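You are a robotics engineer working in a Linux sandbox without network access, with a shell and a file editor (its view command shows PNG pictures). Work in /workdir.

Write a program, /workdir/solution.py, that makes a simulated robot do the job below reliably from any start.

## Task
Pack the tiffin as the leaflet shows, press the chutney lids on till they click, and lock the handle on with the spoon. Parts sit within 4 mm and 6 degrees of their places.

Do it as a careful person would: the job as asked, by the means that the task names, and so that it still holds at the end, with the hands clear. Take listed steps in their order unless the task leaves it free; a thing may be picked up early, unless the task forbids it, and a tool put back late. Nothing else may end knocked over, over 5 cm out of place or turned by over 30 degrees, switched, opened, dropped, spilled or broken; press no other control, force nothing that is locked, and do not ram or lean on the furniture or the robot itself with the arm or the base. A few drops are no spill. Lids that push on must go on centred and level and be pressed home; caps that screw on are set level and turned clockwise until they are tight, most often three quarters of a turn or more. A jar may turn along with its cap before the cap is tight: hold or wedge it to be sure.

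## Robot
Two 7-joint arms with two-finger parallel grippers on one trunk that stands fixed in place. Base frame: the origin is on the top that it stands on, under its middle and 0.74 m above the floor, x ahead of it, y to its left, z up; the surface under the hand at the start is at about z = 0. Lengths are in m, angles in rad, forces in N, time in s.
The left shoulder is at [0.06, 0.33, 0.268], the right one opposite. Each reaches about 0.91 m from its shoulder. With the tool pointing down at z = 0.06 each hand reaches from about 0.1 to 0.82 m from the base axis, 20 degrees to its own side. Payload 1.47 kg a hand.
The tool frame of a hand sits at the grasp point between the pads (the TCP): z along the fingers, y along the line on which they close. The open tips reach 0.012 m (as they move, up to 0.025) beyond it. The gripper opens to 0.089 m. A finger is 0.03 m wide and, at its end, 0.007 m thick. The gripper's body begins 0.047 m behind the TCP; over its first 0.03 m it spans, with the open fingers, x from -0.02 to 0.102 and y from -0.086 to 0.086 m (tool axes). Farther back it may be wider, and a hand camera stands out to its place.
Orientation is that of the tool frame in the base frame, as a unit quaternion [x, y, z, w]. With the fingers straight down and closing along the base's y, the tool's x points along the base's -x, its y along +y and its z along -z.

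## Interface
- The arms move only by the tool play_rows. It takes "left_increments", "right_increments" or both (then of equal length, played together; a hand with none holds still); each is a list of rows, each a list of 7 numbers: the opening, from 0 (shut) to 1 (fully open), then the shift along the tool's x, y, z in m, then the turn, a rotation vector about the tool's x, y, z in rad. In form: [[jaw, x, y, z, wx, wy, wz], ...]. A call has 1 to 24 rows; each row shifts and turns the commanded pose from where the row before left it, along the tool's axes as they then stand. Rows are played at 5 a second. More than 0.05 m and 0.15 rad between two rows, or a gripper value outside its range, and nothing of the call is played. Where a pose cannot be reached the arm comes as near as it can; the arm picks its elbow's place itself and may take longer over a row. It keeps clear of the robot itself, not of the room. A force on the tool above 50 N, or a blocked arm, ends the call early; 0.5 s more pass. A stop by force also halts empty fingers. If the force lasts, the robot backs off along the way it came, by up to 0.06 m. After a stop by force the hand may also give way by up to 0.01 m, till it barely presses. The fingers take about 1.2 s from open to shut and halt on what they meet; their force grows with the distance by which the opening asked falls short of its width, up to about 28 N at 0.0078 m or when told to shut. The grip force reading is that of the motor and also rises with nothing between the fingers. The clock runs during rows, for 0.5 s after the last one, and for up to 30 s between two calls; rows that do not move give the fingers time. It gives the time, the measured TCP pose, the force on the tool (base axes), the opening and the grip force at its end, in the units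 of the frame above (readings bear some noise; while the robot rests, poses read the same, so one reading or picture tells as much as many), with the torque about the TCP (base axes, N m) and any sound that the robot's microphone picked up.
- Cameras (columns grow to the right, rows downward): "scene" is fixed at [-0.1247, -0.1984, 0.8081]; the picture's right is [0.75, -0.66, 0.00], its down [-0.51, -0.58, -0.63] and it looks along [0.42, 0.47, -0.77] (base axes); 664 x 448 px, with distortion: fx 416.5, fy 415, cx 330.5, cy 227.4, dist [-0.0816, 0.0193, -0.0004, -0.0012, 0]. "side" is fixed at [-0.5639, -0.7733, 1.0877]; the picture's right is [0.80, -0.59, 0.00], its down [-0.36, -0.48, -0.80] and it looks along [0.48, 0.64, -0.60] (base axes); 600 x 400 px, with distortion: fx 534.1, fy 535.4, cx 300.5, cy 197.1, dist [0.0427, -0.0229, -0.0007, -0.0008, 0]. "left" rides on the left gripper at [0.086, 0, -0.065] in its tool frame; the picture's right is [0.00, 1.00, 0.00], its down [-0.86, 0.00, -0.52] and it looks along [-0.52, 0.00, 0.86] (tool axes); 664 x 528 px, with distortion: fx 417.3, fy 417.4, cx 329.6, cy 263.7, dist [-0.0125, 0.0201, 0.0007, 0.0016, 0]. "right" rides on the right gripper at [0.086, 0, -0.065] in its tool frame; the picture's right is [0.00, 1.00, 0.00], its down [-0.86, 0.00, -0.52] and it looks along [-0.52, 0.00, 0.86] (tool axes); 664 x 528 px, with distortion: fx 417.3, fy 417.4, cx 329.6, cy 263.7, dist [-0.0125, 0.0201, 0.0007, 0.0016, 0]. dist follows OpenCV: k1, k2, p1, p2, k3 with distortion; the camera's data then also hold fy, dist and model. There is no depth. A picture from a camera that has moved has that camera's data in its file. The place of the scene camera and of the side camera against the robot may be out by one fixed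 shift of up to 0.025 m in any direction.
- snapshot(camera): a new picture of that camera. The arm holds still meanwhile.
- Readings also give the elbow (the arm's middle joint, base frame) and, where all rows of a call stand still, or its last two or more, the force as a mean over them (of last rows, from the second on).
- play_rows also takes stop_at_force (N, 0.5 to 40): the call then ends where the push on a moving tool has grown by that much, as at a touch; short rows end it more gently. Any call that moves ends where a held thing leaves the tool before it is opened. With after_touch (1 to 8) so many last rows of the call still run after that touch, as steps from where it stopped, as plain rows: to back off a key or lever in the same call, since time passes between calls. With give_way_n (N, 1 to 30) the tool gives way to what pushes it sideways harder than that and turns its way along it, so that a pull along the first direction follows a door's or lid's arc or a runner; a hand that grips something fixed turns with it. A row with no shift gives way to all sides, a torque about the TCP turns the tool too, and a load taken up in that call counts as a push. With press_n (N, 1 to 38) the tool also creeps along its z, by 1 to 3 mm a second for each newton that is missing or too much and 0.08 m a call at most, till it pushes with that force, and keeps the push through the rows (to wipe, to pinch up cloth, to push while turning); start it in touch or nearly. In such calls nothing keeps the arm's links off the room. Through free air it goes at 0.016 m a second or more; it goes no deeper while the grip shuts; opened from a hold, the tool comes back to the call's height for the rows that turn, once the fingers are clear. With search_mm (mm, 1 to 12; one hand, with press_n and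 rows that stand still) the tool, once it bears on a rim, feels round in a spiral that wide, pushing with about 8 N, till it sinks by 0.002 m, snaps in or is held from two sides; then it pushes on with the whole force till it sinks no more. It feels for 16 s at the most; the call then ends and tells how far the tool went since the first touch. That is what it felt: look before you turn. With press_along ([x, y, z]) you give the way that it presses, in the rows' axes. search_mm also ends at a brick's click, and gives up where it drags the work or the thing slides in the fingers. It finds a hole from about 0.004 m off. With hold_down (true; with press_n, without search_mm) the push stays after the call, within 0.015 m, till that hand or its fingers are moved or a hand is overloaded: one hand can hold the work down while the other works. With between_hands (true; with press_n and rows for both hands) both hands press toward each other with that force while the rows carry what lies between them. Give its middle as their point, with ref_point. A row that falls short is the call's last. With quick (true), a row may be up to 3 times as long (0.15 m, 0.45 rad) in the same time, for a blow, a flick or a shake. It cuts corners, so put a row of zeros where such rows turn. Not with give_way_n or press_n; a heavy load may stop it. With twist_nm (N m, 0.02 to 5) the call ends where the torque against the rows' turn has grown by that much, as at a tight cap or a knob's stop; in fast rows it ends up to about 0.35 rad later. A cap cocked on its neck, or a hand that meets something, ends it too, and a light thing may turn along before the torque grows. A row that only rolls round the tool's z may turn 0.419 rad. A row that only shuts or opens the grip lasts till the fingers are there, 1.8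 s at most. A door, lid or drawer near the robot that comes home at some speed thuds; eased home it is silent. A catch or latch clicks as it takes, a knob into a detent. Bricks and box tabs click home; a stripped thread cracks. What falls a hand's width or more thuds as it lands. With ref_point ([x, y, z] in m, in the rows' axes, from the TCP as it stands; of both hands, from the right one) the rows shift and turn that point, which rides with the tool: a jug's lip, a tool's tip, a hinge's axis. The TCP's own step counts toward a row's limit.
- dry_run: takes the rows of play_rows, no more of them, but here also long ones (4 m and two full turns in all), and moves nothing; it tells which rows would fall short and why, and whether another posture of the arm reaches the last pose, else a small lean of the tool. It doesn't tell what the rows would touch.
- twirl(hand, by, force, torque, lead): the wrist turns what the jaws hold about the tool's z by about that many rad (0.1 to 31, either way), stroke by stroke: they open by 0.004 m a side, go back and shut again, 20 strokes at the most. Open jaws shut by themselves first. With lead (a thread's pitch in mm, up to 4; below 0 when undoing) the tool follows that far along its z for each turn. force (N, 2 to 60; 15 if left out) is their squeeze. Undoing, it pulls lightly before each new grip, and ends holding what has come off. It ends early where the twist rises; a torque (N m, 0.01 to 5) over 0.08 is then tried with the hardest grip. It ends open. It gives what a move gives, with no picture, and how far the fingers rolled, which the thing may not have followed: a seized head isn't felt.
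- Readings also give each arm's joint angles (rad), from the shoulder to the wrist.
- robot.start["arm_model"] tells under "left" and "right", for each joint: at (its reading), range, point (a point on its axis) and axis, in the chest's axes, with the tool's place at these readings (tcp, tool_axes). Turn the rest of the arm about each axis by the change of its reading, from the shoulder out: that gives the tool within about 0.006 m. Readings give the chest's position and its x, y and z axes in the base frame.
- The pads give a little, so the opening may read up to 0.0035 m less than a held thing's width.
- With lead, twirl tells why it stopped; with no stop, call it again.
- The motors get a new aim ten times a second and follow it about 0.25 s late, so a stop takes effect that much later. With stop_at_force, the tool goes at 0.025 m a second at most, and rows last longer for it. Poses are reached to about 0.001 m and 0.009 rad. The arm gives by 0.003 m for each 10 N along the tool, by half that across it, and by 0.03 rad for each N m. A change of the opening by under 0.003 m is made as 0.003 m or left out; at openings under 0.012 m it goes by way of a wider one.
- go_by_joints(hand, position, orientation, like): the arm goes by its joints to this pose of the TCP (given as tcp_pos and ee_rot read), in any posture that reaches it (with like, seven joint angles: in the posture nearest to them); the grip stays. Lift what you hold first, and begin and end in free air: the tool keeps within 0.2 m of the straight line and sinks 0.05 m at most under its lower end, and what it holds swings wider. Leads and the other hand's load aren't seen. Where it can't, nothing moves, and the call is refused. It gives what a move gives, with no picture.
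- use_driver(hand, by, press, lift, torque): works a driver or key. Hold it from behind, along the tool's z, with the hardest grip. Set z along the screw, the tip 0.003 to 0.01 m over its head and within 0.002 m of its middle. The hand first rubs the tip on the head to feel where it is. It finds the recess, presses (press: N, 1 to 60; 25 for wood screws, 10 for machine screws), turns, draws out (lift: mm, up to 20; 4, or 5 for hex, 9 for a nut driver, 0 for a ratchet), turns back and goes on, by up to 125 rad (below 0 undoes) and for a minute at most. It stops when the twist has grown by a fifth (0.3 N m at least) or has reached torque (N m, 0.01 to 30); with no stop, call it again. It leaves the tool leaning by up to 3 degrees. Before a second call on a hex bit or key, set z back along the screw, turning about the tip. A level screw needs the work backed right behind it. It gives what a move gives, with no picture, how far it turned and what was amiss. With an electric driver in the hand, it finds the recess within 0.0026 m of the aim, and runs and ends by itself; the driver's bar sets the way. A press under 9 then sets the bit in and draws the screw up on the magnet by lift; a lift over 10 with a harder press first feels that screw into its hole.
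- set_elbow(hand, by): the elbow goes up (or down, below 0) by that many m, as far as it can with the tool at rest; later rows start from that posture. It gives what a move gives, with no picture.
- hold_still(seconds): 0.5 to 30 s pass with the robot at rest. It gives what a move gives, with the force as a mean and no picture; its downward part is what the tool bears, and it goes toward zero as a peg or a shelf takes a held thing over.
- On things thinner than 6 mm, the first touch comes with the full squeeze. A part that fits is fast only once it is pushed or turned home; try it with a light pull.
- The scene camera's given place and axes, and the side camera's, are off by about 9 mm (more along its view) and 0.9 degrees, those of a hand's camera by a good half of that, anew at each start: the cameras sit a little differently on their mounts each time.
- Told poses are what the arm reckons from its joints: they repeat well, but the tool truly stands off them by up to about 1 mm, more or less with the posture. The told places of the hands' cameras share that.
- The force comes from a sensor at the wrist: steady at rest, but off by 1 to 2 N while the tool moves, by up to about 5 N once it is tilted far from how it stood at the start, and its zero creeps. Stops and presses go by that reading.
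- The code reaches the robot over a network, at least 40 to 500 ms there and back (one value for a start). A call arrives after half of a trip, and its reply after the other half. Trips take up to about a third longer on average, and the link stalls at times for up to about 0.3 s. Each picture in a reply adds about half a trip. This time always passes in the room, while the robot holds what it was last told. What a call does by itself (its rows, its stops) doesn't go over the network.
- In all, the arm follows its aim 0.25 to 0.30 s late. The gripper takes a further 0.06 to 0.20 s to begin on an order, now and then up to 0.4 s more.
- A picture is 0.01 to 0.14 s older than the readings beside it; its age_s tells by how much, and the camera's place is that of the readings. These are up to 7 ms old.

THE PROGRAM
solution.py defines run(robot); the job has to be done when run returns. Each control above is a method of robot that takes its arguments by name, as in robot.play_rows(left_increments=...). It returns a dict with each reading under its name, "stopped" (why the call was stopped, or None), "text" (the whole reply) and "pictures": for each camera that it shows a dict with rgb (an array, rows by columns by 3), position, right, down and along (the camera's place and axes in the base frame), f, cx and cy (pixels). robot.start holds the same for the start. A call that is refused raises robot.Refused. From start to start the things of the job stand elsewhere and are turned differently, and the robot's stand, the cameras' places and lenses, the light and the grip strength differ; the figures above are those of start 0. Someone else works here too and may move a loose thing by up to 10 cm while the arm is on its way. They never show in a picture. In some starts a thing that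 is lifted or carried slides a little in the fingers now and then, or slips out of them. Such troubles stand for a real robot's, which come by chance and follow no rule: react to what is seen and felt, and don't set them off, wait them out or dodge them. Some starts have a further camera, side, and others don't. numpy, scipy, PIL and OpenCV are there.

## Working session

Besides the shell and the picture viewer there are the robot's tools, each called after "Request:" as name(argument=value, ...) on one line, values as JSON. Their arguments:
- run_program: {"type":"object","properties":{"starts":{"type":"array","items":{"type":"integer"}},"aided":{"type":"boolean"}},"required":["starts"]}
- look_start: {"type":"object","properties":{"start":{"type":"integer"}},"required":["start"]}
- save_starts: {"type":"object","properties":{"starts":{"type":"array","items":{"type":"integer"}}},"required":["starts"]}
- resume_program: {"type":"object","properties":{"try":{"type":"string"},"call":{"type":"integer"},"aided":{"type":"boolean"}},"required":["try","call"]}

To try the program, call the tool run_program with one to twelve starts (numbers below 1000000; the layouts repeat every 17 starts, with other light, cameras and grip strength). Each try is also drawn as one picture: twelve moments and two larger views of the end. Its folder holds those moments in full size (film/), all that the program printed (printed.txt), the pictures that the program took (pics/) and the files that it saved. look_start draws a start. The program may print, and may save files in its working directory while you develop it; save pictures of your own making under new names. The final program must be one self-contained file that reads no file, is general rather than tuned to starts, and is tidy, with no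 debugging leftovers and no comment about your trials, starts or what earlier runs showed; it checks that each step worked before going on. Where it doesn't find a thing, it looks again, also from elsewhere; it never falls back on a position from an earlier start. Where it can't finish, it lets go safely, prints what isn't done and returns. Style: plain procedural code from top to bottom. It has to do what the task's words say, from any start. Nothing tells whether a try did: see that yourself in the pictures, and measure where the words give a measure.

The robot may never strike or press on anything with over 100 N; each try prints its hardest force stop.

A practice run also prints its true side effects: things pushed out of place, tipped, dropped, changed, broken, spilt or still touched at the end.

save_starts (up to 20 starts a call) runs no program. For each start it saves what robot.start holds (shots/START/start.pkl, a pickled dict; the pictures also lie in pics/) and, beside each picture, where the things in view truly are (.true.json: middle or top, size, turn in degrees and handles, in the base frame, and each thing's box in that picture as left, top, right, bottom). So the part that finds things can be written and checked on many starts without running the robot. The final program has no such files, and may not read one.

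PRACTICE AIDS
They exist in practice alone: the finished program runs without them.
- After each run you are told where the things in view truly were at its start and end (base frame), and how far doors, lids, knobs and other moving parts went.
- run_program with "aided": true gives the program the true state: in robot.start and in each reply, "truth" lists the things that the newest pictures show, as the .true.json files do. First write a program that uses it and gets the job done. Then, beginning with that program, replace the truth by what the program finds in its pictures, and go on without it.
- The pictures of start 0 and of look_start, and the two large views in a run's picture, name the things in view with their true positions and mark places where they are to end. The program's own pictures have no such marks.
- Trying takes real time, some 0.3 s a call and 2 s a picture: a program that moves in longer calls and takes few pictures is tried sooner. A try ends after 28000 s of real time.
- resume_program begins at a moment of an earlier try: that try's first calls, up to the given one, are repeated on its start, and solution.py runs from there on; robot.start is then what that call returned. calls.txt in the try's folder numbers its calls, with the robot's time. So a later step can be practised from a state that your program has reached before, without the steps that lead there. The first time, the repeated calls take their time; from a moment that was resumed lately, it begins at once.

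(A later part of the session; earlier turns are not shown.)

```bash
cd /workdir && cat src/m5_fit.py src/m6_look.py src/m7_parts.py
```

```text
# ---------------------------------------------------------------- finding parts in pictures

def likeness(rgb, tint):
    red, green, red_spread, green_spread = TINTS[tint]
    colour = shares(rgb)
    return np.exp(-0.5 * (((colour[..., 0] - red) / red_spread) ** 2 + ((colour[..., 1] - green) / green_spread) ** 2))


def edge_field(rgb, faint):
    """The way across the edge at each pixel as a doubled angle; its length nears 1 where the edge is plain."""
    across, down = (cv2.Scharr(rgb, cv2.CV_32F, *order, scale=1 / 32) for order in ((1, 0), (0, 1)))
    xx, yy, xy = (cv2.transform(a * b, np.ones((1, 3))) for a, b in ((across, across), (down, down), (across, down)))
    return np.dstack([xx - yy, 2 * xy]) / (xx + yy + faint ** 2)[..., None]


def by_colour(picture):
    """The picture with its changes of brightness played down, so that shade and bare steel show little edge."""
    rgb = np.float32(400 * shares(picture["rgb"]) + 0.3 * picture["rgb"])
    return dict(picture, rgb=rgb, field=edge_field(rgb, 8))


def doubled(normals):
    return np.c_[normals[:, 0] ** 2 - normals[:, 1] ** 2, 2 * normals[:, 0] * normals[:, 1]]


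def behind_wall(points, eye, pose, height):
    """Which points the round wall of a tin, or of the stack, hides from the eye."""
    start = moved(inverse(pose), points)
    way = moved(inverse(pose), eye) - start
    a, b = (way[:, :2] ** 2).sum(axis=1) + 1e-12, (way[:, :2] * start[:, :2]).sum(axis=1)
    root = b * b - a * ((start[:, :2] ** 2).sum(axis=1) - 0.0585 ** 2)
    crossings = (-b + np.sqrt(np.maximum(root, 0)) * np.array([[1], [-1]])) / a
    return (root > 0) & np.any((crossings > 0) & (start[:, 2] + crossings * way[:, 2] < height), axis=0)


def edges_in_view(form, pose, picture):
    """The edge points of a part that a picture shows, in the part's frame, and the way across each in the picture."""
    outlines = []
    for body in form["bodies"]:
        corners = cv2.convexHull(np.float32(project(picture, moved(pose, body))), returnPoints=False).ravel()
        outlines.append(body[np.r_[corners, corners[0]]])
    edges = np.vstack([form["edges"], form["details"], dotted(outlines, 2 * MM if len(outlines) == 1 else 10 * MM)])
    points, eye = moved(pose, edges[:, :3]), picture["pose"][:3, 3]
    pixels = project(picture, points)
    along = project(picture, moved(pose, edges[:, :3] + 0.2 * MM * edges[:, 3:])) - pixels
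    shown = sample(picture["seen"], pixels) > 0
    for wall in picture.get("walls", []) + ([(pose, form["top"] - MM)] if form["plan"][0, 2] == 60 * MM else []):
        shown &= ~behind_wall(points, eye, *wall)
    normals = along[:, ::-1] * (1, -1) / (np.linalg.norm(along, axis=1, keepdims=True) + 1e-9)
    return edges[shown, :3], normals[shown]


def views_of(form, pose, pictures):
    views = [(picture, *edges_in_view(form, pose, picture)) for picture in pictures]
    return [view for view in views if len(view[1]) >= 8]


def edge_scores(views, poses):
    """How well the edges agree with the pictures, from 0 to 1, for each of several nearby poses."""
    total = np.zeros(len(poses))
    for picture, points, normals in views:
        pixels = project(picture, points @ poses[:, :3, :3].transpose(0, 2, 1) + poses[:, None, :3, 3])
        total += (sample(picture["field"], pixels) * doubled(normals)).sum(axis=(1, 2))
    return total / max(16, sum(len(points) for _, points, _ in views))


def edge_score(form, pose, pictures):
    return edge_scores(views_of(form, pose, pictures), pose[None])[0]


def tint_score(form, tint, pose, pictures):
    values = [np.zeros(1)]
    for picture in pictures:
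        pixels = project(picture, moved(pose, form["patch"]))
        values.append(likeness(sample(picture["rgb"], pixels), tint)[sample(picture["seen"], pixels) > 0])
    return np.concatenate(values).mean()


def nearest_edges(picture, pixels, normals, reach):
    """How far along each normal the picture's edge lies, in pixels, and how plain it is."""
    steps = np.arange(-2 * reach - 1, 2 * reach + 1.1, 0.25)
    profile = sample(picture["rgb"], pixels[:, None] + steps[:, None] * normals[:, None])
    slope = np.linalg.norm(ndimage.gaussian_filter1d(profile, 2, axis=1, order=1, mode="nearest"), axis=2) * 4
    before, here, after = slope[:, :-2], slope[:, 1:-1], slope[:, 2:]
    merit = ((here >= before) & (here > after)) * here / (here + 12) * np.exp(-0.5 * (steps[1:-1] / reach) ** 2)
    best = (np.arange(len(pixels)), merit.argmax(axis=1))
    between = (after[best] - before[best]) / (2 * (2 * here[best] - before[best] - after[best]) + 1e-6)
    return steps[1:-1][best[1]] + 0.25 * np.clip(between, -1, 1), (merit[best] > 0) * here[best] ** 2 / (here[best] ** 2 + 40)


def fit(form, pose, pictures, spread, pivot=None):
    """Moves a part's pose until its edges lie on those of the pictures.

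    spread is how far it may be off: three shifts and three turns in the axes of pivot.
    """
    pivot, spread = pose if pivot is None else pivot, np.array(spread) + 1e-7
    rest = inverse(pivot) @ pose
    views, chance, six = views_of(form, pose, pictures), np.random.default_rng(0), np.zeros(6)
    for width in (1, 0.7, 0.4, 0.25, 0.15, 0.08):
        tries = six + np.vstack([np.zeros(6), chance.normal(size=(300, 6))]) * spread * width
        poses = np.tile(np.eye(4), (len(tries), 1, 1))
        poses[:, :3, 3], poses[:, :3, :3] = tries[:, :3], Rotation.from_rotvec(tries[:, 3:]).as_matrix()
        six = tries[(edge_scores(views, pivot @ poses @ rest) - 0.003 * ((tries / spread) ** 2).sum(axis=1)).argmax()]
    for reach in (2.5, 2, 1.5, 1.5):
        poses = [pivot @ twist(six + change) @ rest for change in np.vstack([np.zeros(6), np.diag(spread) * 0.01])]
        rows = [np.zeros((0, 8))]
        for picture, points, normals in views_of(form, poses[0], pictures):
            pixels = np.array([project(picture, moved(nearby, points)) for nearby in poses])
            slopes = ((pixels[1:] - pixels[0]) * normals).sum(axis=2).T * 100
            rows.append(np.column_stack([slopes, *nearest_edges(picture, pixels[0], normals, reach)]))
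        rows, step = np.vstack(rows), np.zeros(6)
        for _ in range(5):
            weight = rows[:, 7] / (1 + ((rows[:, 6] - rows[:, :6] @ step) / (0.5 * reach)) ** 2)
            weighted = rows[:, :6].T * weight
            step = np.linalg.solve(weighted @ rows[:, :6] + np.eye(6), weighted @ rows[:, 6] - six / spread)
        six = six + step * spread
    return pivot @ twist(six) @ rest


def level_spread(form, shift, rise=0.0):
    return shift, shift, rise, 0, 0, shift / 0.06 if form["period"] else 0


def best_views(pictures, pose, count=5):
    """The pictures that see a place from nearest and steepest."""
    def cost(picture):
        way = picture["pose"][:3, 3] - pose[:3, 3]
        return way @ way / way[2]
    near = moved(pose, ring(0.03, 0.02)[::9])
    return sorted((picture for picture in pictures if sample(picture["seen"], project(picture, near)).mean() > 0.6),
                  key=cost)[:count]


def likely_places(form, tint, pictures, box, floor, count):
    """Rough poses at which the pictures, laid flat at the part's height, show its outline and its colour."""
    step = 1.5 * MM
    size = int((np.hypot(*form["plan"][:, :2].T) + form["plan"][:, 2]).max() / step) + 3
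    grid = level_grid(np.add(box, np.array([-1, 1, -1, 1]) * size * step), floor + form["level"], step).astype(np.float32)
    layers, weights = np.zeros(grid.shape, np.float32), np.full(grid.shape[:2], 0.05, np.float32)
    for picture in pictures:
        eye = picture["pose"][:3, 3]
        near = np.ix_(abs(grid[:, 0, 1] - eye[1]) < 0.4, abs(grid[0, :, 0] - eye[0]) < 0.4)
        if min(grid[near].shape) < 3:
            continue
        pixels = project(picture, grid[near])
        flat = cv2.GaussianBlur(sample(picture["rgb"], pixels), (0, 0), 0.6)
        weight = sample(picture["seen"], pixels) * ((eye[2] - grid[0, 0, 2]) / np.linalg.norm(grid[near] - eye, axis=2)) ** 4
        layers[near] += np.dstack([edge_field(flat, 8), likeness(flat, tint)]) * weight[..., None]
        weights[near] += weight
    layers = cv2.split(layers / weights[..., None])
    outlines = [body[np.r_[corners, corners[0]]] for body in form["bodies"]
                for corners in [cv2.convexHull(np.float32(body[:, :2]), returnPoints=False).ravel()]]
    edges = form["edges"][abs(form["edges"][:, 2] - form["level"]) < 2 * MM]
    edges = dotted(outlines, 2 * MM) if len(outlines) == 1 else np.vstack(
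        [edges, form["details"][(abs(form["details"][:, 2] - form["level"]) < 5 * MM) & (len(form["plan"]) > 3)][::2]])
    best, best_yaw = np.zeros(weights.shape), np.zeros(weights.shape)
    for yaw in np.arange(0, form["period"], 2 / size) if len(form["plan"]) > 3 else [0.0]:
        stencil = np.zeros((2 * size + 1, 2 * size + 1, 3), np.float32)
        cells = np.int32(np.round(moved(at(yaw=yaw), edges[:, :3]) / step)) + size
        np.add.at(stencil[..., :2], (cells[:, 1], cells[:, 0]), -doubled(moved(at(yaw=yaw), edges[:, 3:])) / len(cells))
        cells = np.int32(np.round(moved(at(yaw=yaw), form["patch"]) / step)) + size
        np.add.at(stencil[..., 2], (cells[:, 1], cells[:, 0]), 1 / len(cells))
        first, second, colour = (cv2.filter2D(layer, -1, mask, borderType=cv2.BORDER_CONSTANT)
                                 for layer, mask in zip(layers, cv2.split(stencil)))
        score = (first + second) * (colour + 0.1)
        best_yaw[score > best] = yaw
        best = np.maximum(best, score)
    peaks = np.argwhere((best == ndimage.maximum_filter(best, 15)) & (best > 0.04))
    peaks = sorted(map(tuple, peaks), key=lambda peak: -best[peak])[:count]
    return [at(*grid[peak][:2], floor, best_yaw[peak]) for peak in peaks]


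def detect(kind, tint, pictures, box, floor, count):
    """Sightings (score, pose) of a kind of part that stands on a level at height floor within a box, best first."""
    form, found = SHAPES[kind], []
    for pose in likely_places(form, tint, pictures, box, floor, count):
        if gap_between(np.array([(*pose[:3, 3], 0)]), TRUNK_BALLS) < 0:
            continue
        near = best_views(pictures, pose)
        if form["period"] and len(form["plan"]) <= 3:
            pose = fit(form, pose, near, (2 * MM, 2 * MM, 0, 0, 0, 0))
            pose = max((pose @ at(yaw=yaw) for yaw in np.arange(0, np.pi, 1.5 * DEG)),
                       key=lambda turned: edge_score(form, turned, near[:3]))
        pose = fit(form, pose, near, level_spread(form, 1.5 * MM, 0.3 * MM))
        score = edge_score(form, pose, near) * min(1, 1.6 * tint_score(form, tint, pose, near))
        if kind.endswith("tin"):
            crossed = edge_score(dict(form, edges=CROSS_EDGES, details=CROSS_EDGES[:0]), pose, near) > 0.3
            score *= crossed == (kind == "four-part tin")
        found.append((score, pose))
    return sorted(found, key=lambda sighting: -sighting[0])


# ---------------------------------------------------------------- looking round

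SIGHT = np.array([-0.33, 0, 0.944])
HEADINGS = np.arange(12) * 30 * DEG


def eye_on(spot, distance, heading, pitch=0.0, lean=0.0):
    """The tool pose from which the hand's camera sees a spot clear of the fingers."""
    axes = (tool_down(heading=heading, pitch=pitch) @ twist([0, 0, 0, lean, 0, 0]))[:3, :3]
    return frame(spot - axes @ (LENS + distance * SIGHT), axes)


def parking_posture(hand):
    """A posture that leans as far to the arm's own side as the room allows, with the shoulder's slim side inward."""
    for share in np.linspace(1, -0.1, 12):
        joints = np.array([-1.9, 0.4 * share, 1.9 - 1.2 * share, 1.55 - 0.3 * share, 0, 1.5, 0])
        if clearance(hand, joints, hand_balls(FULL_OPEN), (TRUNK_BALLS, np.zeros((0, 4)))) > 0.035:
            break
    return joints


def park(hand):
    goal = state["parked"][hand]
    return np.abs(joints_now(hand) - goal).max() < 0.05 or travel(hand, goal)


def look_from(hand, tools):
    """Takes a picture from the first of some tool poses that the arm can get to."""
    around, stances = surroundings(hand), dict.fromkeys([stance_of(hand, joints_now(hand)), STANCES[0]])
    for stance, tool in itertools.product(stances, tools):
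        joints = best_posture(hand, stance, tool, hand_balls(opening_now(hand)), around, margin=0.012)
        if joints is not None and travel(hand, joints):
            return [take_picture(hand)]
    return []


def look_round_the_room():
    """Each hand turns on the spot and takes pictures, before any arm goes anywhere."""
    pictures = []
    for hand in HANDS:
        joints, own = joints_now(hand), []
        for roll in np.copysign(1, joints[6]) * np.linspace(2.6, -2.6, 6):
            if go_to_posture(hand, np.r_[joints[:6], roll]) or not own:
                own.append(take_picture(hand))
        state["balance"][hand] = balance_colours(own)
        for picture in own:
            correct(picture)
        pictures += own
    state["room"] = measure_room(pictures)
    state["parked"] = {hand: parking_posture(hand) for hand in HANDS}
    note("room", [state["room"][key] for key in ("front", "left", "leaflets")])  #DBG
    return pictures


def survey(hand, phase=0):
    """Pictures of the hand's side of the table, from all sorts of heights and angles."""
    manners = ((0.34, 0, 0), (0.36, -0.35, 0.2), (0.45, 0.2, -0.25), (0.33, -0.2, -0.25), (0.42, 0.1, 0.3))
    room, pictures = state["room"], []
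    ends = (room["left"] - 0.14, room["left"] - 1.0)
    rows = np.linspace(ends[0], min(0.15, ends[0] - 0.3), 3) if hand == "left" else \
        np.linspace(ends[1], max(0.0, ends[1] + 0.3), 3)
    spots = [(x, y, 0) for index, y in enumerate(rows) for x in (0.17, 0.35, 0.52)[::1 - 2 * (index % 2)]]
    park(OTHER[hand])
    for index, spot in enumerate(spots, phase):
        distance, pitch, lean = manners[index % len(manners)]
        headings = sorted(HEADINGS, key=lambda heading: -np.cos(heading - 1.3 * index))
        pictures += look_from(hand, [eye_on(np.array(spot), distance + more, heading, pitch, lean)
                                     for more in (0, 0.05) for heading in headings])
    return pictures


# ---------------------------------------------------------------- the parts and their places

# In the leaflet's order: name, kind, tint, the part that it goes onto, and its place on that in mm.
LEAFLET = (
    ("carrier", "carrier", "steel", "carrier", (0, 0, 0)),
    ("lower tin", "two-part tin", "steel", "carrier", (0, 0, 4)),
    ("first roll", "roll", "yellow", "lower tin", (0, 19, 6)),
    ("second roll", "roll", "yellow", "lower tin", (0, -19, 6)),
    ("middle tin", "two-part tin", "steel", "carrier", (0, 0, 48)),
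    ("red pot", "pot", "red", "middle tin", (0, 28.5, 6)),
    ("green pot", "pot", "green", "middle tin", (0, -28.5, 6)),
    ("red lid", "lid", "red", "red pot", (0, 0, 21)),
    ("green lid", "lid", "green", "green pot", (0, 0, 21)),
    ("upper tin", "four-part tin", "steel", "carrier", (0, 0, 92)),
    ("first laddu", "laddu", "orange", "upper tin", (22, 22, 6)),
    ("second laddu", "laddu", "orange", "upper tin", (-22, -22, 6)),
    ("third laddu", "laddu", "orange", "upper tin", (-22, 22, 6)),
    ("fourth laddu", "laddu", "orange", "upper tin", (22, -22, 6)),
    ("cover", "cover", "steel", "carrier", (0, 0, 136)),
    ("handle", "handle", "steel", "carrier", (0, 0, 154)),
    ("spoon", "spoon", "steel", "carrier", (15.7, 0, 157.6)),
)
RESTS_AT = {"roll": 4 * MM, "laddu": 4 * MM, "spoon": 16 * MM}
FOOD = ("roll", "laddu")
VESSELS = ("two-part tin", "four-part tin", "cover")
UPRIGHT_TOP = 179 * MM
TOLERANCE = 4 * MM


def posts_of(kind, pose):
    """Upright cylinders (x, y, radius, top) that cover a part."""
    plan = SHAPES[kind]["plan"]
    if kind == "carrier":
        plan = np.vstack([plan, list(itertools.product((0.063, -0.063), (0.005, -0.005), [0.005], [UPRIGHT_TOP]))])
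    return np.insert(moved(pose, plan[:, [0, 1, 3]]), 2, plan[:, 2], axis=1)


def known_parts(ignore=()):
    return [part for name, part in state["parts"].items() if name not in ignore and part["pose"] is not None]


def posts_of_things(ignore):
    return np.vstack([np.zeros((0, 4))] + [posts_of(part["kind"], part["pose"]) for part in known_parts(ignore)])


def part_balls(name, pose):
    """Small balls that cover the underside and the upper edges of a part."""
    points = np.vstack([ring(max(radius * share - 4 * MM, MM), z)[::4 if radius * share > 0.05 else 12] + (x, y, 0)
                        for x, y, radius, top in state["parts"][name]["form"]["plan"]
                        for share, z in [(1, 4 * MM)] + [(0.5, 4 * MM)] * int(radius > 0.03) + [(1, top)] * int(top > 0.04)])
    return np.c_[moved(pose, points), np.full(len(points), 5 * MM)]


def gap_to_part(part, points):
    """How near some points come to a part. Room above it counts threefold."""
    x, y, z = moved(inverse(part["pose"]), points).T
    kind, plan, radius = part["kind"], part["form"]["plan"], np.hypot(x, y)
    above = 3 * (z - part["form"]["top"])
    if kind in VESSELS:
        gaps = [(abs(radius - 58.5 * MM) - 1.5 * MM, above), (abs(abs(x) - 64 * MM) - 4 * MM, abs(y) - 12 * MM, above)]
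        dividers = {"two-part tin": [y], "four-part tin": [x, y], "cover": []}[kind]
        gaps += [(abs(across) - MM, radius - 57 * MM, 3 * (z - 24.5 * MM)) for across in dividers]
    elif kind == "laddu":
        gaps = [(np.hypot(radius, np.maximum(z - 14.5 * MM, 0)) - 16.3 * MM,)]
    elif kind == "roll":
        gaps = [(np.hypot(y, np.maximum(z - 8.5 * MM, 0)) - 14 * MM, abs(x) - 42 * MM)]
    else:
        gaps = [(np.hypot(x - post[0], y - post[1]) - post[2], 3 * (z - post[3])) for post in plan]
    if kind == "carrier":
        gaps.append((abs(abs(x) - 63 * MM) - 1.5 * MM, abs(y) - 9 * MM, z - UPRIGHT_TOP))
    return min(np.max(sides, axis=0).min() for sides in gaps)


def overlaps(kind, pose, others):
    """Whether a part in this pose would share its room with one of the others."""
    mine, low = posts_of(kind, pose), pose[2, 3]
    for other in others:
        posts = posts_of(other["kind"], other["pose"])
        reach = mine[:, None, 2] + posts[:, 2] - np.linalg.norm(mine[:, None, :2] - posts[:, :2], axis=2)
        if reach.max() > 12 * MM and abs(low - other["pose"][2, 3]) < 0.03:
            return True
    return False


def find_parts(pictures):
    """Gives each missing part the best sighting that is left for it, the plainest first; True once none is missing."""
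    parts, room = state["parts"].values(), state["room"]
    looks = [(part["kind"], part["tint"]) for part in parts]
    box = (0.03, room["front"], room["left"] - 1.1, room["left"])
    sightings = [(score, pose, look) for look in dict.fromkeys(looks)
                 for score, pose in detect(*look, pictures, box, RESTS_AT.get(look[0], 0), looks.count(look) + 3)]
    for score, pose, look in sorted(sightings, key=lambda sighting: -sighting[0]):
        wanting = [part for part in parts if part["pose"] is None and (part["kind"], part["tint"]) == look]
        if wanting and score > 0.42 and not overlaps(look[0], pose, known_parts()):
            wanting[0]["pose"] = pose
            note("found", wanting[0]["name"], round(score, 2), pose[:3, 3], round(yaw_of(pose) / DEG, 1), level=2)  #DBG
    return len(known_parts()) == len(parts)


def seat_of(part):
    return state["parts"][part["host"]]["pose"] @ part["place"]


def goal_of(part):
    """Where a part is to lie: on its seat, corrected halfway for how its tin sits in the carrier."""
    host = state["parts"][part["host"]]
    return at(*(seat_of(host) - host["pose"])[:2, 3] / 2 * (host["kind"] in VESSELS)) @ seat_of(part)


def landing_of(part):
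    """Where a part is let go: at its goal, but a roll further out, which leaves room for a finger by the divider."""
    return seat_of(part) @ at(y=np.sign(part["place"][1, 3]) * 3.2 * MM) if part["kind"] == "roll" else goal_of(part)


def offset_of(part):
    """The level way from a packed part to its goal; for a lid, that of its pot."""
    part = state["parts"][part["host"]] if part["kind"] == "lid" else part
    return (goal_of(part) - part["pose"])[:2, 3]


def top_vessel():
    """The tin or cover that was last put into the carrier, or else the carrier."""
    return [part for part in state["parts"].values() if part["packed"] and part["kind"] in VESSELS + ("carrier",)][-1]


def open_parts():
    """The packed parts that no tin covers yet."""
    names = list(state["parts"])
    return [state["parts"][name] for name in names[names.index(top_vessel()["name"]) + 1:] if state["parts"][name]["packed"]]


def relocate(part, pose):
    """Notes a part's new pose; what is packed onto it goes along."""
    change, part["pose"] = pose @ inverse(part["pose"]), pose
    for other in state["parts"].values():
        if other["packed"] and other["host"] == part["name"] and other is not part:
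            relocate(other, change @ other["pose"])
```

```bash
cd /workdir && cat src/m8_plan.py; cat src/dbg.py; cat dev/build.py; cat dev/ed.py
```

```text
# ---------------------------------------------------------------- choosing grips

def grip(tools, wide, tight, width, loose, lowest=0.0):
    """How a kind of part is handled (lengths in mm).

    tools: tool poses in the part's frame; wide, tight, loose: the openings with which it is approached, held
    and let go; width: what the jaws read on it; lowest: how high the dividers keep the TCP over its seat.
    """
    return {"tools": tools, "wide": wide * MM, "tight": tight * MM, "width": width * MM, "loose": loose * MM,
            "lowest": lowest * MM}


def rim_grips(height):
    return [at(yaw=turn * DEG) @ tool_down(0, 57.35 * MM, height * MM, heading)
            for turn in (0, 15, -15, 30, -30, 50, -50) for heading in (0, np.pi)]


def middle_grips(height, shifts, pitch=0):
    """Grips across a part's middle, shifted along the pads, and pitched about the fingertips."""
    return [tool_down(0, 0, (height - 24) * MM, 0, pitch * DEG) @ at(shift * MM, 0, -24 * MM) for shift in shifts]


BOWL = at(73 * MM, 0, 4.5 * MM)
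GRIPS = {
    "two-part tin": grip(rim_grips(53), 25, 0, 4.4, 16),
    "four-part tin": grip(rim_grips(53), 25, 0, 4.4, 16),
    "cover": grip(rim_grips(35.5), 22, 0, 4.4, 14),
    "handle": grip([tool_down(0, 0, 56 * MM, np.pi / 2)], 36, 0, 13.6, 26),
    "spoon": grip([BOWL @ tool_down(heading=np.pi, pitch=pitch * DEG) @ at(-along * MM, 0, -depth * MM)
                   for pitch, along, depth in ((18, 0, 16), (35, 0, 16), (18, 11.5, 22))], 42, 18, 27.6, 36),
    "roll": grip(middle_grips(30.5, (0, 8, -4, -8, 16)), 42, 25.2, 24.6, 30, lowest=36.7),
    "laddu": grip(middle_grips(36, (8, -8, 10, -10)), 48, 30, 30.7, 36, lowest=44.2),
    "packed laddu": grip(middle_grips(44.2, (6, -6, 10, -10)), 32.3, 27, 27, 32.3),
    "packed pot": grip(middle_grips(44.5, (-2, 2)), 44, 34.5, 38.8, 44),
    "pot": grip(middle_grips(38, (-2, 2)) + middle_grips(39, (-5, 0), 12), 54, 34.5, 38.3, 44),
    "lid": grip(middle_grips(26.5, (-3, 3)) + middle_grips(27, (-7, -3), 12), 58, 38, 44.8, 50),
}
SPOON_RUN = 0.152
# The middle of the pads, and how far (mm, degrees) a held part may lie off its planned pose about that.
PINCH = at(z=0.015)
PLAY_IN_GRIP = {"tin": (2, 1, 1, 1, 2, 1), "laddu": (2, 1, 1, 0, 0, 0), "roll": (2, 1, 1, 0, 2, 1), "pot": (2, 1, 0.7, 0.3, 1, 0),
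                "lid": (2, 1, 0.7, 0.3, 1, 0), "spoon": (0.6, 0.3, 0.2, 0.3, 1, 1)}
SLIDE_IN_GRIP = (0.8, 0.2, 4, 0.1, 1.5, 0.1)
HOPS = [MM * radius * np.array([np.cos(angle), np.sin(angle)]) for radius, count in ((0, 1), (0.8, 5), (1.5, 9), (2.2, 9))
        for angle in np.arange(count) * 4 * np.pi / count]


def slab(x_from, x_to, y_from, y_to, z):
    """Points 3 mm apart or less all over a level rectangle that is given in mm."""
    sides = [np.linspace(low, high, int((high - low) / 3) + 2) for low, high in ((x_from, x_to), (y_from, y_to))]
    return np.array(list(itertools.product(*sides, [z]))) * MM


def grips_of(part):
    return GRIPS.get("packed " * part["packed"] + part["kind"], GRIPS[part["kind"]])


def hand_points(opening):
    """Points all over the underside of the gripper and its camera, in the tool frame."""
    half, tip = opening / 2 / MM, tip_reach(opening) / MM
    links = slab(-9, 9, half + 14, half + 50, tip)
    links[:, 2] -= np.interp(links[:, 1] / MM - half, (13, 19.5, 33, 50), (33, 43, 55, 72)) * MM
    corners = np.array(list(itertools.product((-15, 15), [half + 7], tip - np.arange(0, 45, 3)))) * MM
    finger = np.vstack([slab(-15, 15, half, half + 7, tip), slab(-9, 9, half + 7, half + 13, tip - 8), corners, links])
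    return np.vstack([finger, finger * (1, -1, 1), slab(-23, 32, -51, 51, -47), slab(72, 106, -12, 12, -65),
                      slab(32, 72, -5, 5, -80), slab(-55, -23, -16, 16, -80), ring(45, -100) * MM])


def crowding(points, ignore):
    """A cost for how tight it is for a hand whose underside has these points; infinite if it does not fit."""
    near = [part for part in known_parts(ignore) if np.linalg.norm(part["pose"][:2, 3] - points[0, :2]) < 0.25]
    gap = min([gap_to_part(part, points) for part in near] + [0.02])
    if min(gap, points[:, 2].min()) < 0.7 * MM:
        return np.inf
    room = state["room"]
    covered = sample(np.float32(~room["bare"]), (points[:, :2] - ROOM_BOX[::2]) / ROOM_STEP)
    unsure = (points[:, 2] < 0.02) * 3 + (points[:, 1] < room["clutter"] + 0.13) * (points[:, 2] < 0.19)
    return 0.004 / gap + (covered * unsure).sum() / 400


def turns_of(part, step):
    """The turns about its own upright after which a part is the same; a round part turns in steps."""
    return [at(yaw=yaw) for yaw in np.arange(0, 2 * np.pi - 0.01, part["form"]["period"] or step)]


def drop_of(part, tool):
    """How far over its seat a part has to be let go."""
    return max(grips_of(part)["lowest"] - tool[2, 3], 0)


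def way_in(part, tool, seat, final):
    """The poses of a part from where it sets out for a seat to where it is let go."""
    if not final:
        return [raised(seat, 0.06), seat]
    if part["kind"] == "spoon":
        return [seat @ at(SPOON_RUN + 0.004, 0, 0.015), seat @ at(SPOON_RUN), seat]
    return [raised(seat, UPRIGHT_TOP + 0.012 - seat[2, 3]), raised(seat, drop_of(part, tool))]


def pick_options(part, tool):
    """Ways (cost, turn of the part, tool poses) to take a part with a grip; under a shoulder it is not lifted high."""
    points, options, spoon = hand_points(grips_of(part)["wide"]), [], state["parts"]["spoon"]
    if part["kind"] == "lid" and gap_to_part(spoon, moved(part["pose"], ring(22 * MM, 0))) < 0:
        return options
    lifts = [(0.06, 0.5), (max(0.06, UPRIGHT_TOP + 0.012 - part["pose"][2, 3]), 0)]
    shoulders = np.array([(*place, 0.125) for place in SHOULDER.values()])
    if gap_between(part_balls(part["name"], raised(part["pose"], lifts[1][0])), shoulders) < 0:
        lifts.pop()
    for turn in turns_of(part, 15 * DEG):
        low = part["pose"] @ turn @ tool
        cost = crowding(moved(low, points), (part["name"],))
        if part["packed"] and part["kind"] == "laddu":
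            cost += 400 * abs(low[:3, 0] @ (seat_of(part) - part["pose"])[:3, 3])
        options += [(cost + more, turn, [raised(low, lift), low]) for lift, more in lifts]
    return options


def place_options(part, tool, seat, final):
    """Ways (cost, turn of the seat, tool poses) to set a part down with a grip."""
    points, options = hand_points(grips_of(part)["width" if part["kind"] == "roll" else "loose"]), []
    for turn in turns_of(part, (3 if final else 15) * DEG):
        tools = [pose @ tool for pose in way_in(part, tool, seat @ turn, final)]
        cost = 0 if part["kind"] == "spoon" else crowding(moved(tools[-1], points), (part["name"],))
        options.append((cost, turn, tools))
    return options


def best_approach(hand, stance, options, tool_balls, ignore, limit):
    """The cheapest option that an arm can do for less than limit: (cost, turn, first posture)."""
    around = surroundings(hand, ignore, state["parked"][OTHER[hand]])
    best = (np.inf, None, None)
    for cost, turn, tools in sorted(options, key=lambda option: option[0]):
        if cost >= min(limit, best[0]):
            break
        for effort, joints in postures(hand, stance, tools, tool_balls, (around[0], around[1][:0])):
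            if cost + effort < best[0] and clearance(hand, joints, tool_balls, around) > 4 * MM:
                best = (cost + effort, turn, joints)
    return best


def preference(hand, stance):
    return 0.3 * (hand != state["at work"]) + 1.5 * (stance != STANCES[0])


def make_plan(part, seat, final=True):
    """The hand and the grip with which a part is best taken to a seat; the cost is infinite if there is none."""
    style, name, best = grips_of(part), part["name"], {"cost": np.inf}
    for index, tool in enumerate(style["tools"]):
        picks, places = pick_options(part, tool), place_options(part, tool, seat, final)
        laden = np.vstack([hand_balls(style["width"]), part_balls(name, inverse(tool))])
        for stance, hand in itertools.product(STANCES, HANDS):
            cost = 0.25 * (index // 2) + preference(hand, stance)
            place = best_approach(hand, stance, places, laden, (name,), best["cost"] - cost)
            pick = best_approach(hand, stance, picks, hand_balls(style["wide"]), (), min(99, best["cost"]) - cost - place[0])
            if cost + place[0] + pick[0] < best["cost"]:
                best = dict(style, cost=cost + place[0] + pick[0], hand=hand, tool=tool, laden=laden, spot=None if final else seat,
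                            pick_turn=pick[1], over_part=pick[2], seat_turn=place[1], over_seat=place[2])
    return best


def touches_of(part):
    """Tool poses (cost, pose) in which the shut fingers bear on a part's top; on a packed part, only on its middle."""
    return [(0.1 * (pitch + abs(aside)), part["pose"] @ tool_down(0, 0, part["form"]["top"], heading * DEG, pitch * DEG)
             @ at(shift * MM, aside * MM, -tip_reach(0)))
            for pitch, shift in ((0, 0), (12, -15)) for aside in ([0] if part["packed"] else [0, 10, -10, 20, -20])
            for heading in range(0, 360, 6)]


def plan_touch(part, way=None):
    """The hand, the tool pose and the posture over it with which a part is best pressed, or drawn a level way."""
    points, ignore, best = hand_points(0), (part["name"], part["host"]), {"cost": np.inf}
    options = [(cost + crowding(moved(low, points), ignore[:1 + (part["kind"] == "lid" and part["packed"])]), low,
                [raised(low, UPRIGHT_TOP + 0.04 - low[2, 3]), low]) for cost, low in touches_of(part)]
    for stance, hand in itertools.product(STANCES, HANDS):
        bias = 2 * preference(hand, stance)
        cost, low, joints = best_approach(hand, stance, options, hand_balls(0), (), best["cost"] - bias)
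        if cost + bias < best["cost"]:
            best = {"cost": cost + bias, "hand": hand, "low": low, "way": way, "over_part": joints, "spot": None}
    return best


def gaps_round(part, pose):
    """How much room a part in some pose has toward each of the other parts."""
    level = posts_of(part["kind"], pose)[:, [0, 1, 3, 2]] * (1, 1, 0, 1)
    return np.array([gap_between(level, posts_of(other["kind"], other["pose"])[:, [0, 1, 3, 2]] * (1, 1, 0, 1))
                     for other in known_parts((part["name"],))])


def bare_round(part, pose):
    """How much bare table there is round a part in some pose."""
    posts = posts_of(part["kind"], pose)
    return (sample(state["room"]["free"], (posts[:, :2] - ROOM_BOX[::2]) / ROOM_STEP) - posts[:, 2]).min()


def plan_drawing_out(part):
    """A plan that draws a part out from between or under others, to where the fingers can get round it."""
    least, merits = np.minimum(gaps_round(part, part["pose"]) - MM, 2 * MM), []
    for length, angle in itertools.product((0.01, 0.02, 0.035, 0.05), np.arange(0, 360, 15) * DEG):
        way = length * np.array([np.cos(angle), np.sin(angle)])
        gaps = [gaps_round(part, at(*way * share) @ part["pose"]) for share in (0.1, 0.3, 0.6, 1)]
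        if np.all(gaps > least) and gaps[-1].min() > least.min() + 5 * MM:
            bare = 0 if part["kind"] in FOOD else min(bare_round(part, at(*way) @ part["pose"]), 0.01)
            merits.append((min(gaps[-1].min(), 0.02) + 0.5 * bare - 0.1 * length, way))
    return plan_touch(part, max(merits, key=lambda merit: merit[0])[1]) if merits else {"cost": np.inf}


def plan_relay(part):
    """A plan that sets a part down on a free spot from which it can be taken to its seat."""
    handy, tried, best = at(0.4, state["parts"]["carrier"]["pose"][1, 3] / 2), [part["pose"]], {"cost": np.inf}
    spots = [at(x, y, 0, yaw) for x in np.arange(0.2, 0.5, 0.04) for y in np.arange(-0.2, 0.45, 0.04)
             for yaw in np.arange(0, part["form"]["period"] + 0.01, np.pi / 4)]
    for spot in sorted(spots, key=lambda spot: apart(spot, handy)):
        if bare_round(part, spot) < 0.015 or gaps_round(part, spot).min() < 0.015:
            continue
        if any(apart(spot, other) < 0.05 and abs(yaw_of(spot) - yaw_of(other)) < 0.1 for other in tried):
            continue
        tried.append(spot)
        onward = make_plan(dict(part, pose=spot), landing_of(part))["cost"]
        plan = make_plan(part, spot, final=False) if onward < best["cost"] else best
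        if plan["cost"] + onward < best["cost"]:
            best = dict(plan, cost=plan["cost"] + onward)
        if len(tried) >= (4 if best["cost"] < np.inf else 30):
            break
    return best


def choose_plan(part):
    """The next thing to do about a part that is not seated.

    A packed one is pressed or shifted. For a loose one that cannot be taken straight to its seat, one just
    like it is taken; failing that, it is first set down somewhere better, or drawn out into the open.
    """
    if part["packed"]:
        if part["kind"] in ("roll", "lid") and (part["fast"] or part["tries"] <= 3):
            return plan_touch(part, offset_of(part) if part["fast"] else None)
        return make_plan(part, landing_of(part))
    plan = make_plan(part, landing_of(part))
    for twin in known_parts((part["name"],)):
        if plan["cost"] == np.inf and not twin["packed"] and (twin["kind"], twin["tint"]) == (part["kind"], part["tint"]):
            part["pose"], twin["pose"] = twin["pose"], part["pose"]
            plan = make_plan(part, landing_of(part))
    if plan["cost"] == np.inf or len(state["refused"]) > 8:
        plan = min(plan, plan_relay(part), key=lambda choice: choice["cost"])
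    return plan_drawing_out(part) if plan["cost"] == np.inf and part["kind"] in FOOD + ("lid",) else plan


import pickle,time
np.set_printoptions(precision=4,suppress=True,linewidth=200)
def note(*a,level=1):
    t=state['now'].get('time_s',0) if 'now' in state else 0
    if level<0 or state.get('offline'):print(f'[{t:.0f}]',*a)
    if not state.get('offline'):
        with open('log.txt','a') as f:print(f'[{t:.1f}]',['!','',' '][max(level,0)],*a,file=f)
def keep(raw,reply,hand,tag=''):
    n=state['count']=state.get('count',-1)+1
    state['truth']=reply.get('truth')
    pickle.dump(dict(raw=raw,truth=reply.get('truth'),hand=hand,opening=opening_now(hand),tool=tool_now(hand),aim=state['aim'][hand],joints={h:joints_now(h) for h in HANDS},tag=tag,mount=state['mount'],balance=state['balance'],room=state.get('room'),parts={n:{k:v for k,v in q.items() if k!='form'} for n,q in state.get('parts',{}).items()},calls=state.get('calls'),jaw=state.get('jaw'),parked=state.get('parked'),aims=state['aim']),open(f'p{n:03d}.pkl','wb'))
    note('picture',n,hand,tag,level=2)
KNOWN=('every row','time_s','left_','right_','chest','head pan','left joints allow','right joints allow')
def odd_lines(name,reply):
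    state['calls']=state.get('calls',0)+1
    state['truth']=reply.get('truth') or state.get('truth')
    for o in reply.get('truth') or []:
        if o['name'].startswith(('tiffin carrier','mint','tomato')):
            c=np.array(o['centre']);k=state.setdefault('last',{});d=c-k.setdefault(o['name'],c)
            if np.abs(d).max()>0.0015:
                k[o['name']]=c
                if abs(d[2])<0.002 and c[2]<0.1:note('SHOVED',o['name'],(d*1000).round(),name)
    for l in reply.get('text','').splitlines():
        if l.strip() and not l.startswith(KNOWN) and name!='snapshot':note('said',name,l[:300])
TRUE_NAME={'carrier':'tiffin carrier','two-part tin':'two-part','four-part tin':'four-part','cover':'shallow','handle':'carrying','spoon':'locking','roll':'cheela roll','laddu':'laddu','lid':'chutney pot lid'}
def truth_of(part,pose):
    n=TRUE_NAME.get(part['kind']) or {'red':'tomato','green':'mint'}[part['tint']]
    T=[o for o in state.get('truth') or [] if o['name'].startswith(n)]
    return min(T,key=lambda o:np.linalg.norm(np.array(o['centre'])-moved(pose,(0,0,o['size'][2]/2))),default=None)
def off_truth(part,pose):
    o=truth_of(part,pose)
    if o is None:return None
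    per=part['form']['period']/DEG
    d=(moved(inverse(pose),o['centre'])-(0,0,o['size'][2]/2))*1000
    if abs(d).max()>45 and part['name']=='red lid':return None
    return f"{d.round(1)} y{((o['yaw']-yaw_of(pose)/DEG+per/2)%per-per/2) if per else 0:.1f} t{o['tilt']}/{tilt_of(pose)/DEG:.0f}"
def true_in_carrier(part):
    c=state['parts']['carrier'];o=truth_of(c,c['pose'])
    if o is None:return None
    if part['name']=='red lid' and part['packed']:part=state['parts']['red pot']
    y=yaw_of(c['pose'])/DEG;T=at(*o['centre'][:2],0,(y+(o['yaw']-y+90)%180-90)*DEG);q=part;P=np.eye(4)
    while q is not c:P=q['place']@P;q=state['parts'][q['host']]
    return off_truth(part,T@P)
def restore(robot,f):
    d=pickle.loads(f) if isinstance(f,bytes) else pickle.load(open(f,'rb'))
    state.update({"robot": robot, "now": dict(robot.start), "refused": [], "at work": d['hand'], "measured by": d['hand'], "mount": d['mount'], "balance": d['balance'],"jaw": {h:v*(FULL_OPEN if max(d['jaw'].values())>0.09 else 1) for h,v in d['jaw'].items()}, "heard": [], "chance": np.random.default_rng(0),'aim':d['aims'],'room':d['room'],'parked':d['parked'],'truth':d['truth'],'calls':d['calls'],'parts':{n:dict({'fast':q.get('clicked') or q.get('home') or q['kind']!='lid','lost':False,'tries':0,'misses':0},**{k:v for k,v in q.items() if k!='play'},form=SHAPES[q['kind']]) for n,q in d['parts'].items()}})
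    state['room']['free']=np.float32(ndimage.distance_transform_edt(state['room']['bare']) * ROOM_STEP)
    for n,k,t,h,p in LEAFLET:state['parts'][n]['place']=at(*np.multiply(p,MM))
def summary():
    L=open('log.txt').read()
    print({k:L.count(k) for k in ('refused','FAILED','search','leant','left the tool','fall short','thud','SHOVED','lowered',' plan ') if k in L})
    if state.get('truth'):
        print('; '.join(l.split('! ')[1].split(' seen')[0].replace(' tin','').replace('first ','1').replace('second ','2').replace('third ','3').replace('fourth ','4')+l.split('true')[1].replace(' t0/0','').replace('/0','').replace(' y0.0','') for l in L.splitlines() if ' seen ' in l).replace('  ',' ').replace('  ',' '))
if 'run' in globals():
    real_run=run
    def run(robot):
        try:real_run(robot)
        except StopIteration:pass
        summary()
import sys,glob,re
# usage: build.py [final] [extra files...]
final='final' in sys.argv
mods=sorted(glob.glob('/workdir/src/m*.py'))
txt=''.join(open(m).read() for m in mods)
if final:
    txt=''.join(l for l in txt.splitlines(True) if not l.rstrip().endswith('#DBG')).replace('.Refused as refusal:','.Refused:')
else:
    txt+=open('/workdir/src/dbg.py').read()
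    for a in sys.argv[1:]:
        if a.endswith('.pkl'):
            import pickle,zlib
            d=pickle.load(open(a,'rb'));d.pop('raw');print('resume at call',d['calls'],d['tag']);txt+='import zlib\nSAVED=zlib.decompress(%r)\n'%zlib.compress(pickle.dumps(d))
        else: txt+=open(a).read()
open('/workdir/solution.py','w').write(txt)
print(len(txt.splitlines()),'lines')

import re
def sub(f,a,b,n=1):
    f='/workdir/src/'+[x for x in __import__('os').listdir('/workdir/src') if x.startswith(f)][0]
    s=open(f).read()
    assert a in s,(f,a)
    open(f,'w').write(s.replace(a,b) if n==0 else s.replace(a,b,n))
def put(text,after=None):
    """replace top-level functions by name in src; new ones go after the previous one"""
    import glob
    for block in re.split(r'\n\n\n(?=def )',text.strip('\n')):
        name=re.match(r'def (\w+)',block).group(1);done=False
        for target in (name,after):
            for f in glob.glob('/workdir/src/m*.py'):
                s=open(f).read()
                m=re.search(r'^def %s\(.*?(?=\n\n\n|\n?\Z)'%target,s,re.S|re.M)
                if m:
                    open(f,'w').write(s[:m.start()]+(block if target==name else m.group(0)+'\n\n\n'+block)+s[m.end():]);done=True;break
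            if done:break
        assert done,name
        after=name
def drop(name):
    import glob
    for f in glob.glob('/workdir/src/m*.py'):
        s=open(f).read()
        m=re.search(r'^def %s\(.*?(\n\n\n|\Z)'%name,s,re.S|re.M)
        if m: open(f,'w').write(s[:m.start()]+s[m.end():]);return
    assert 0,name
```

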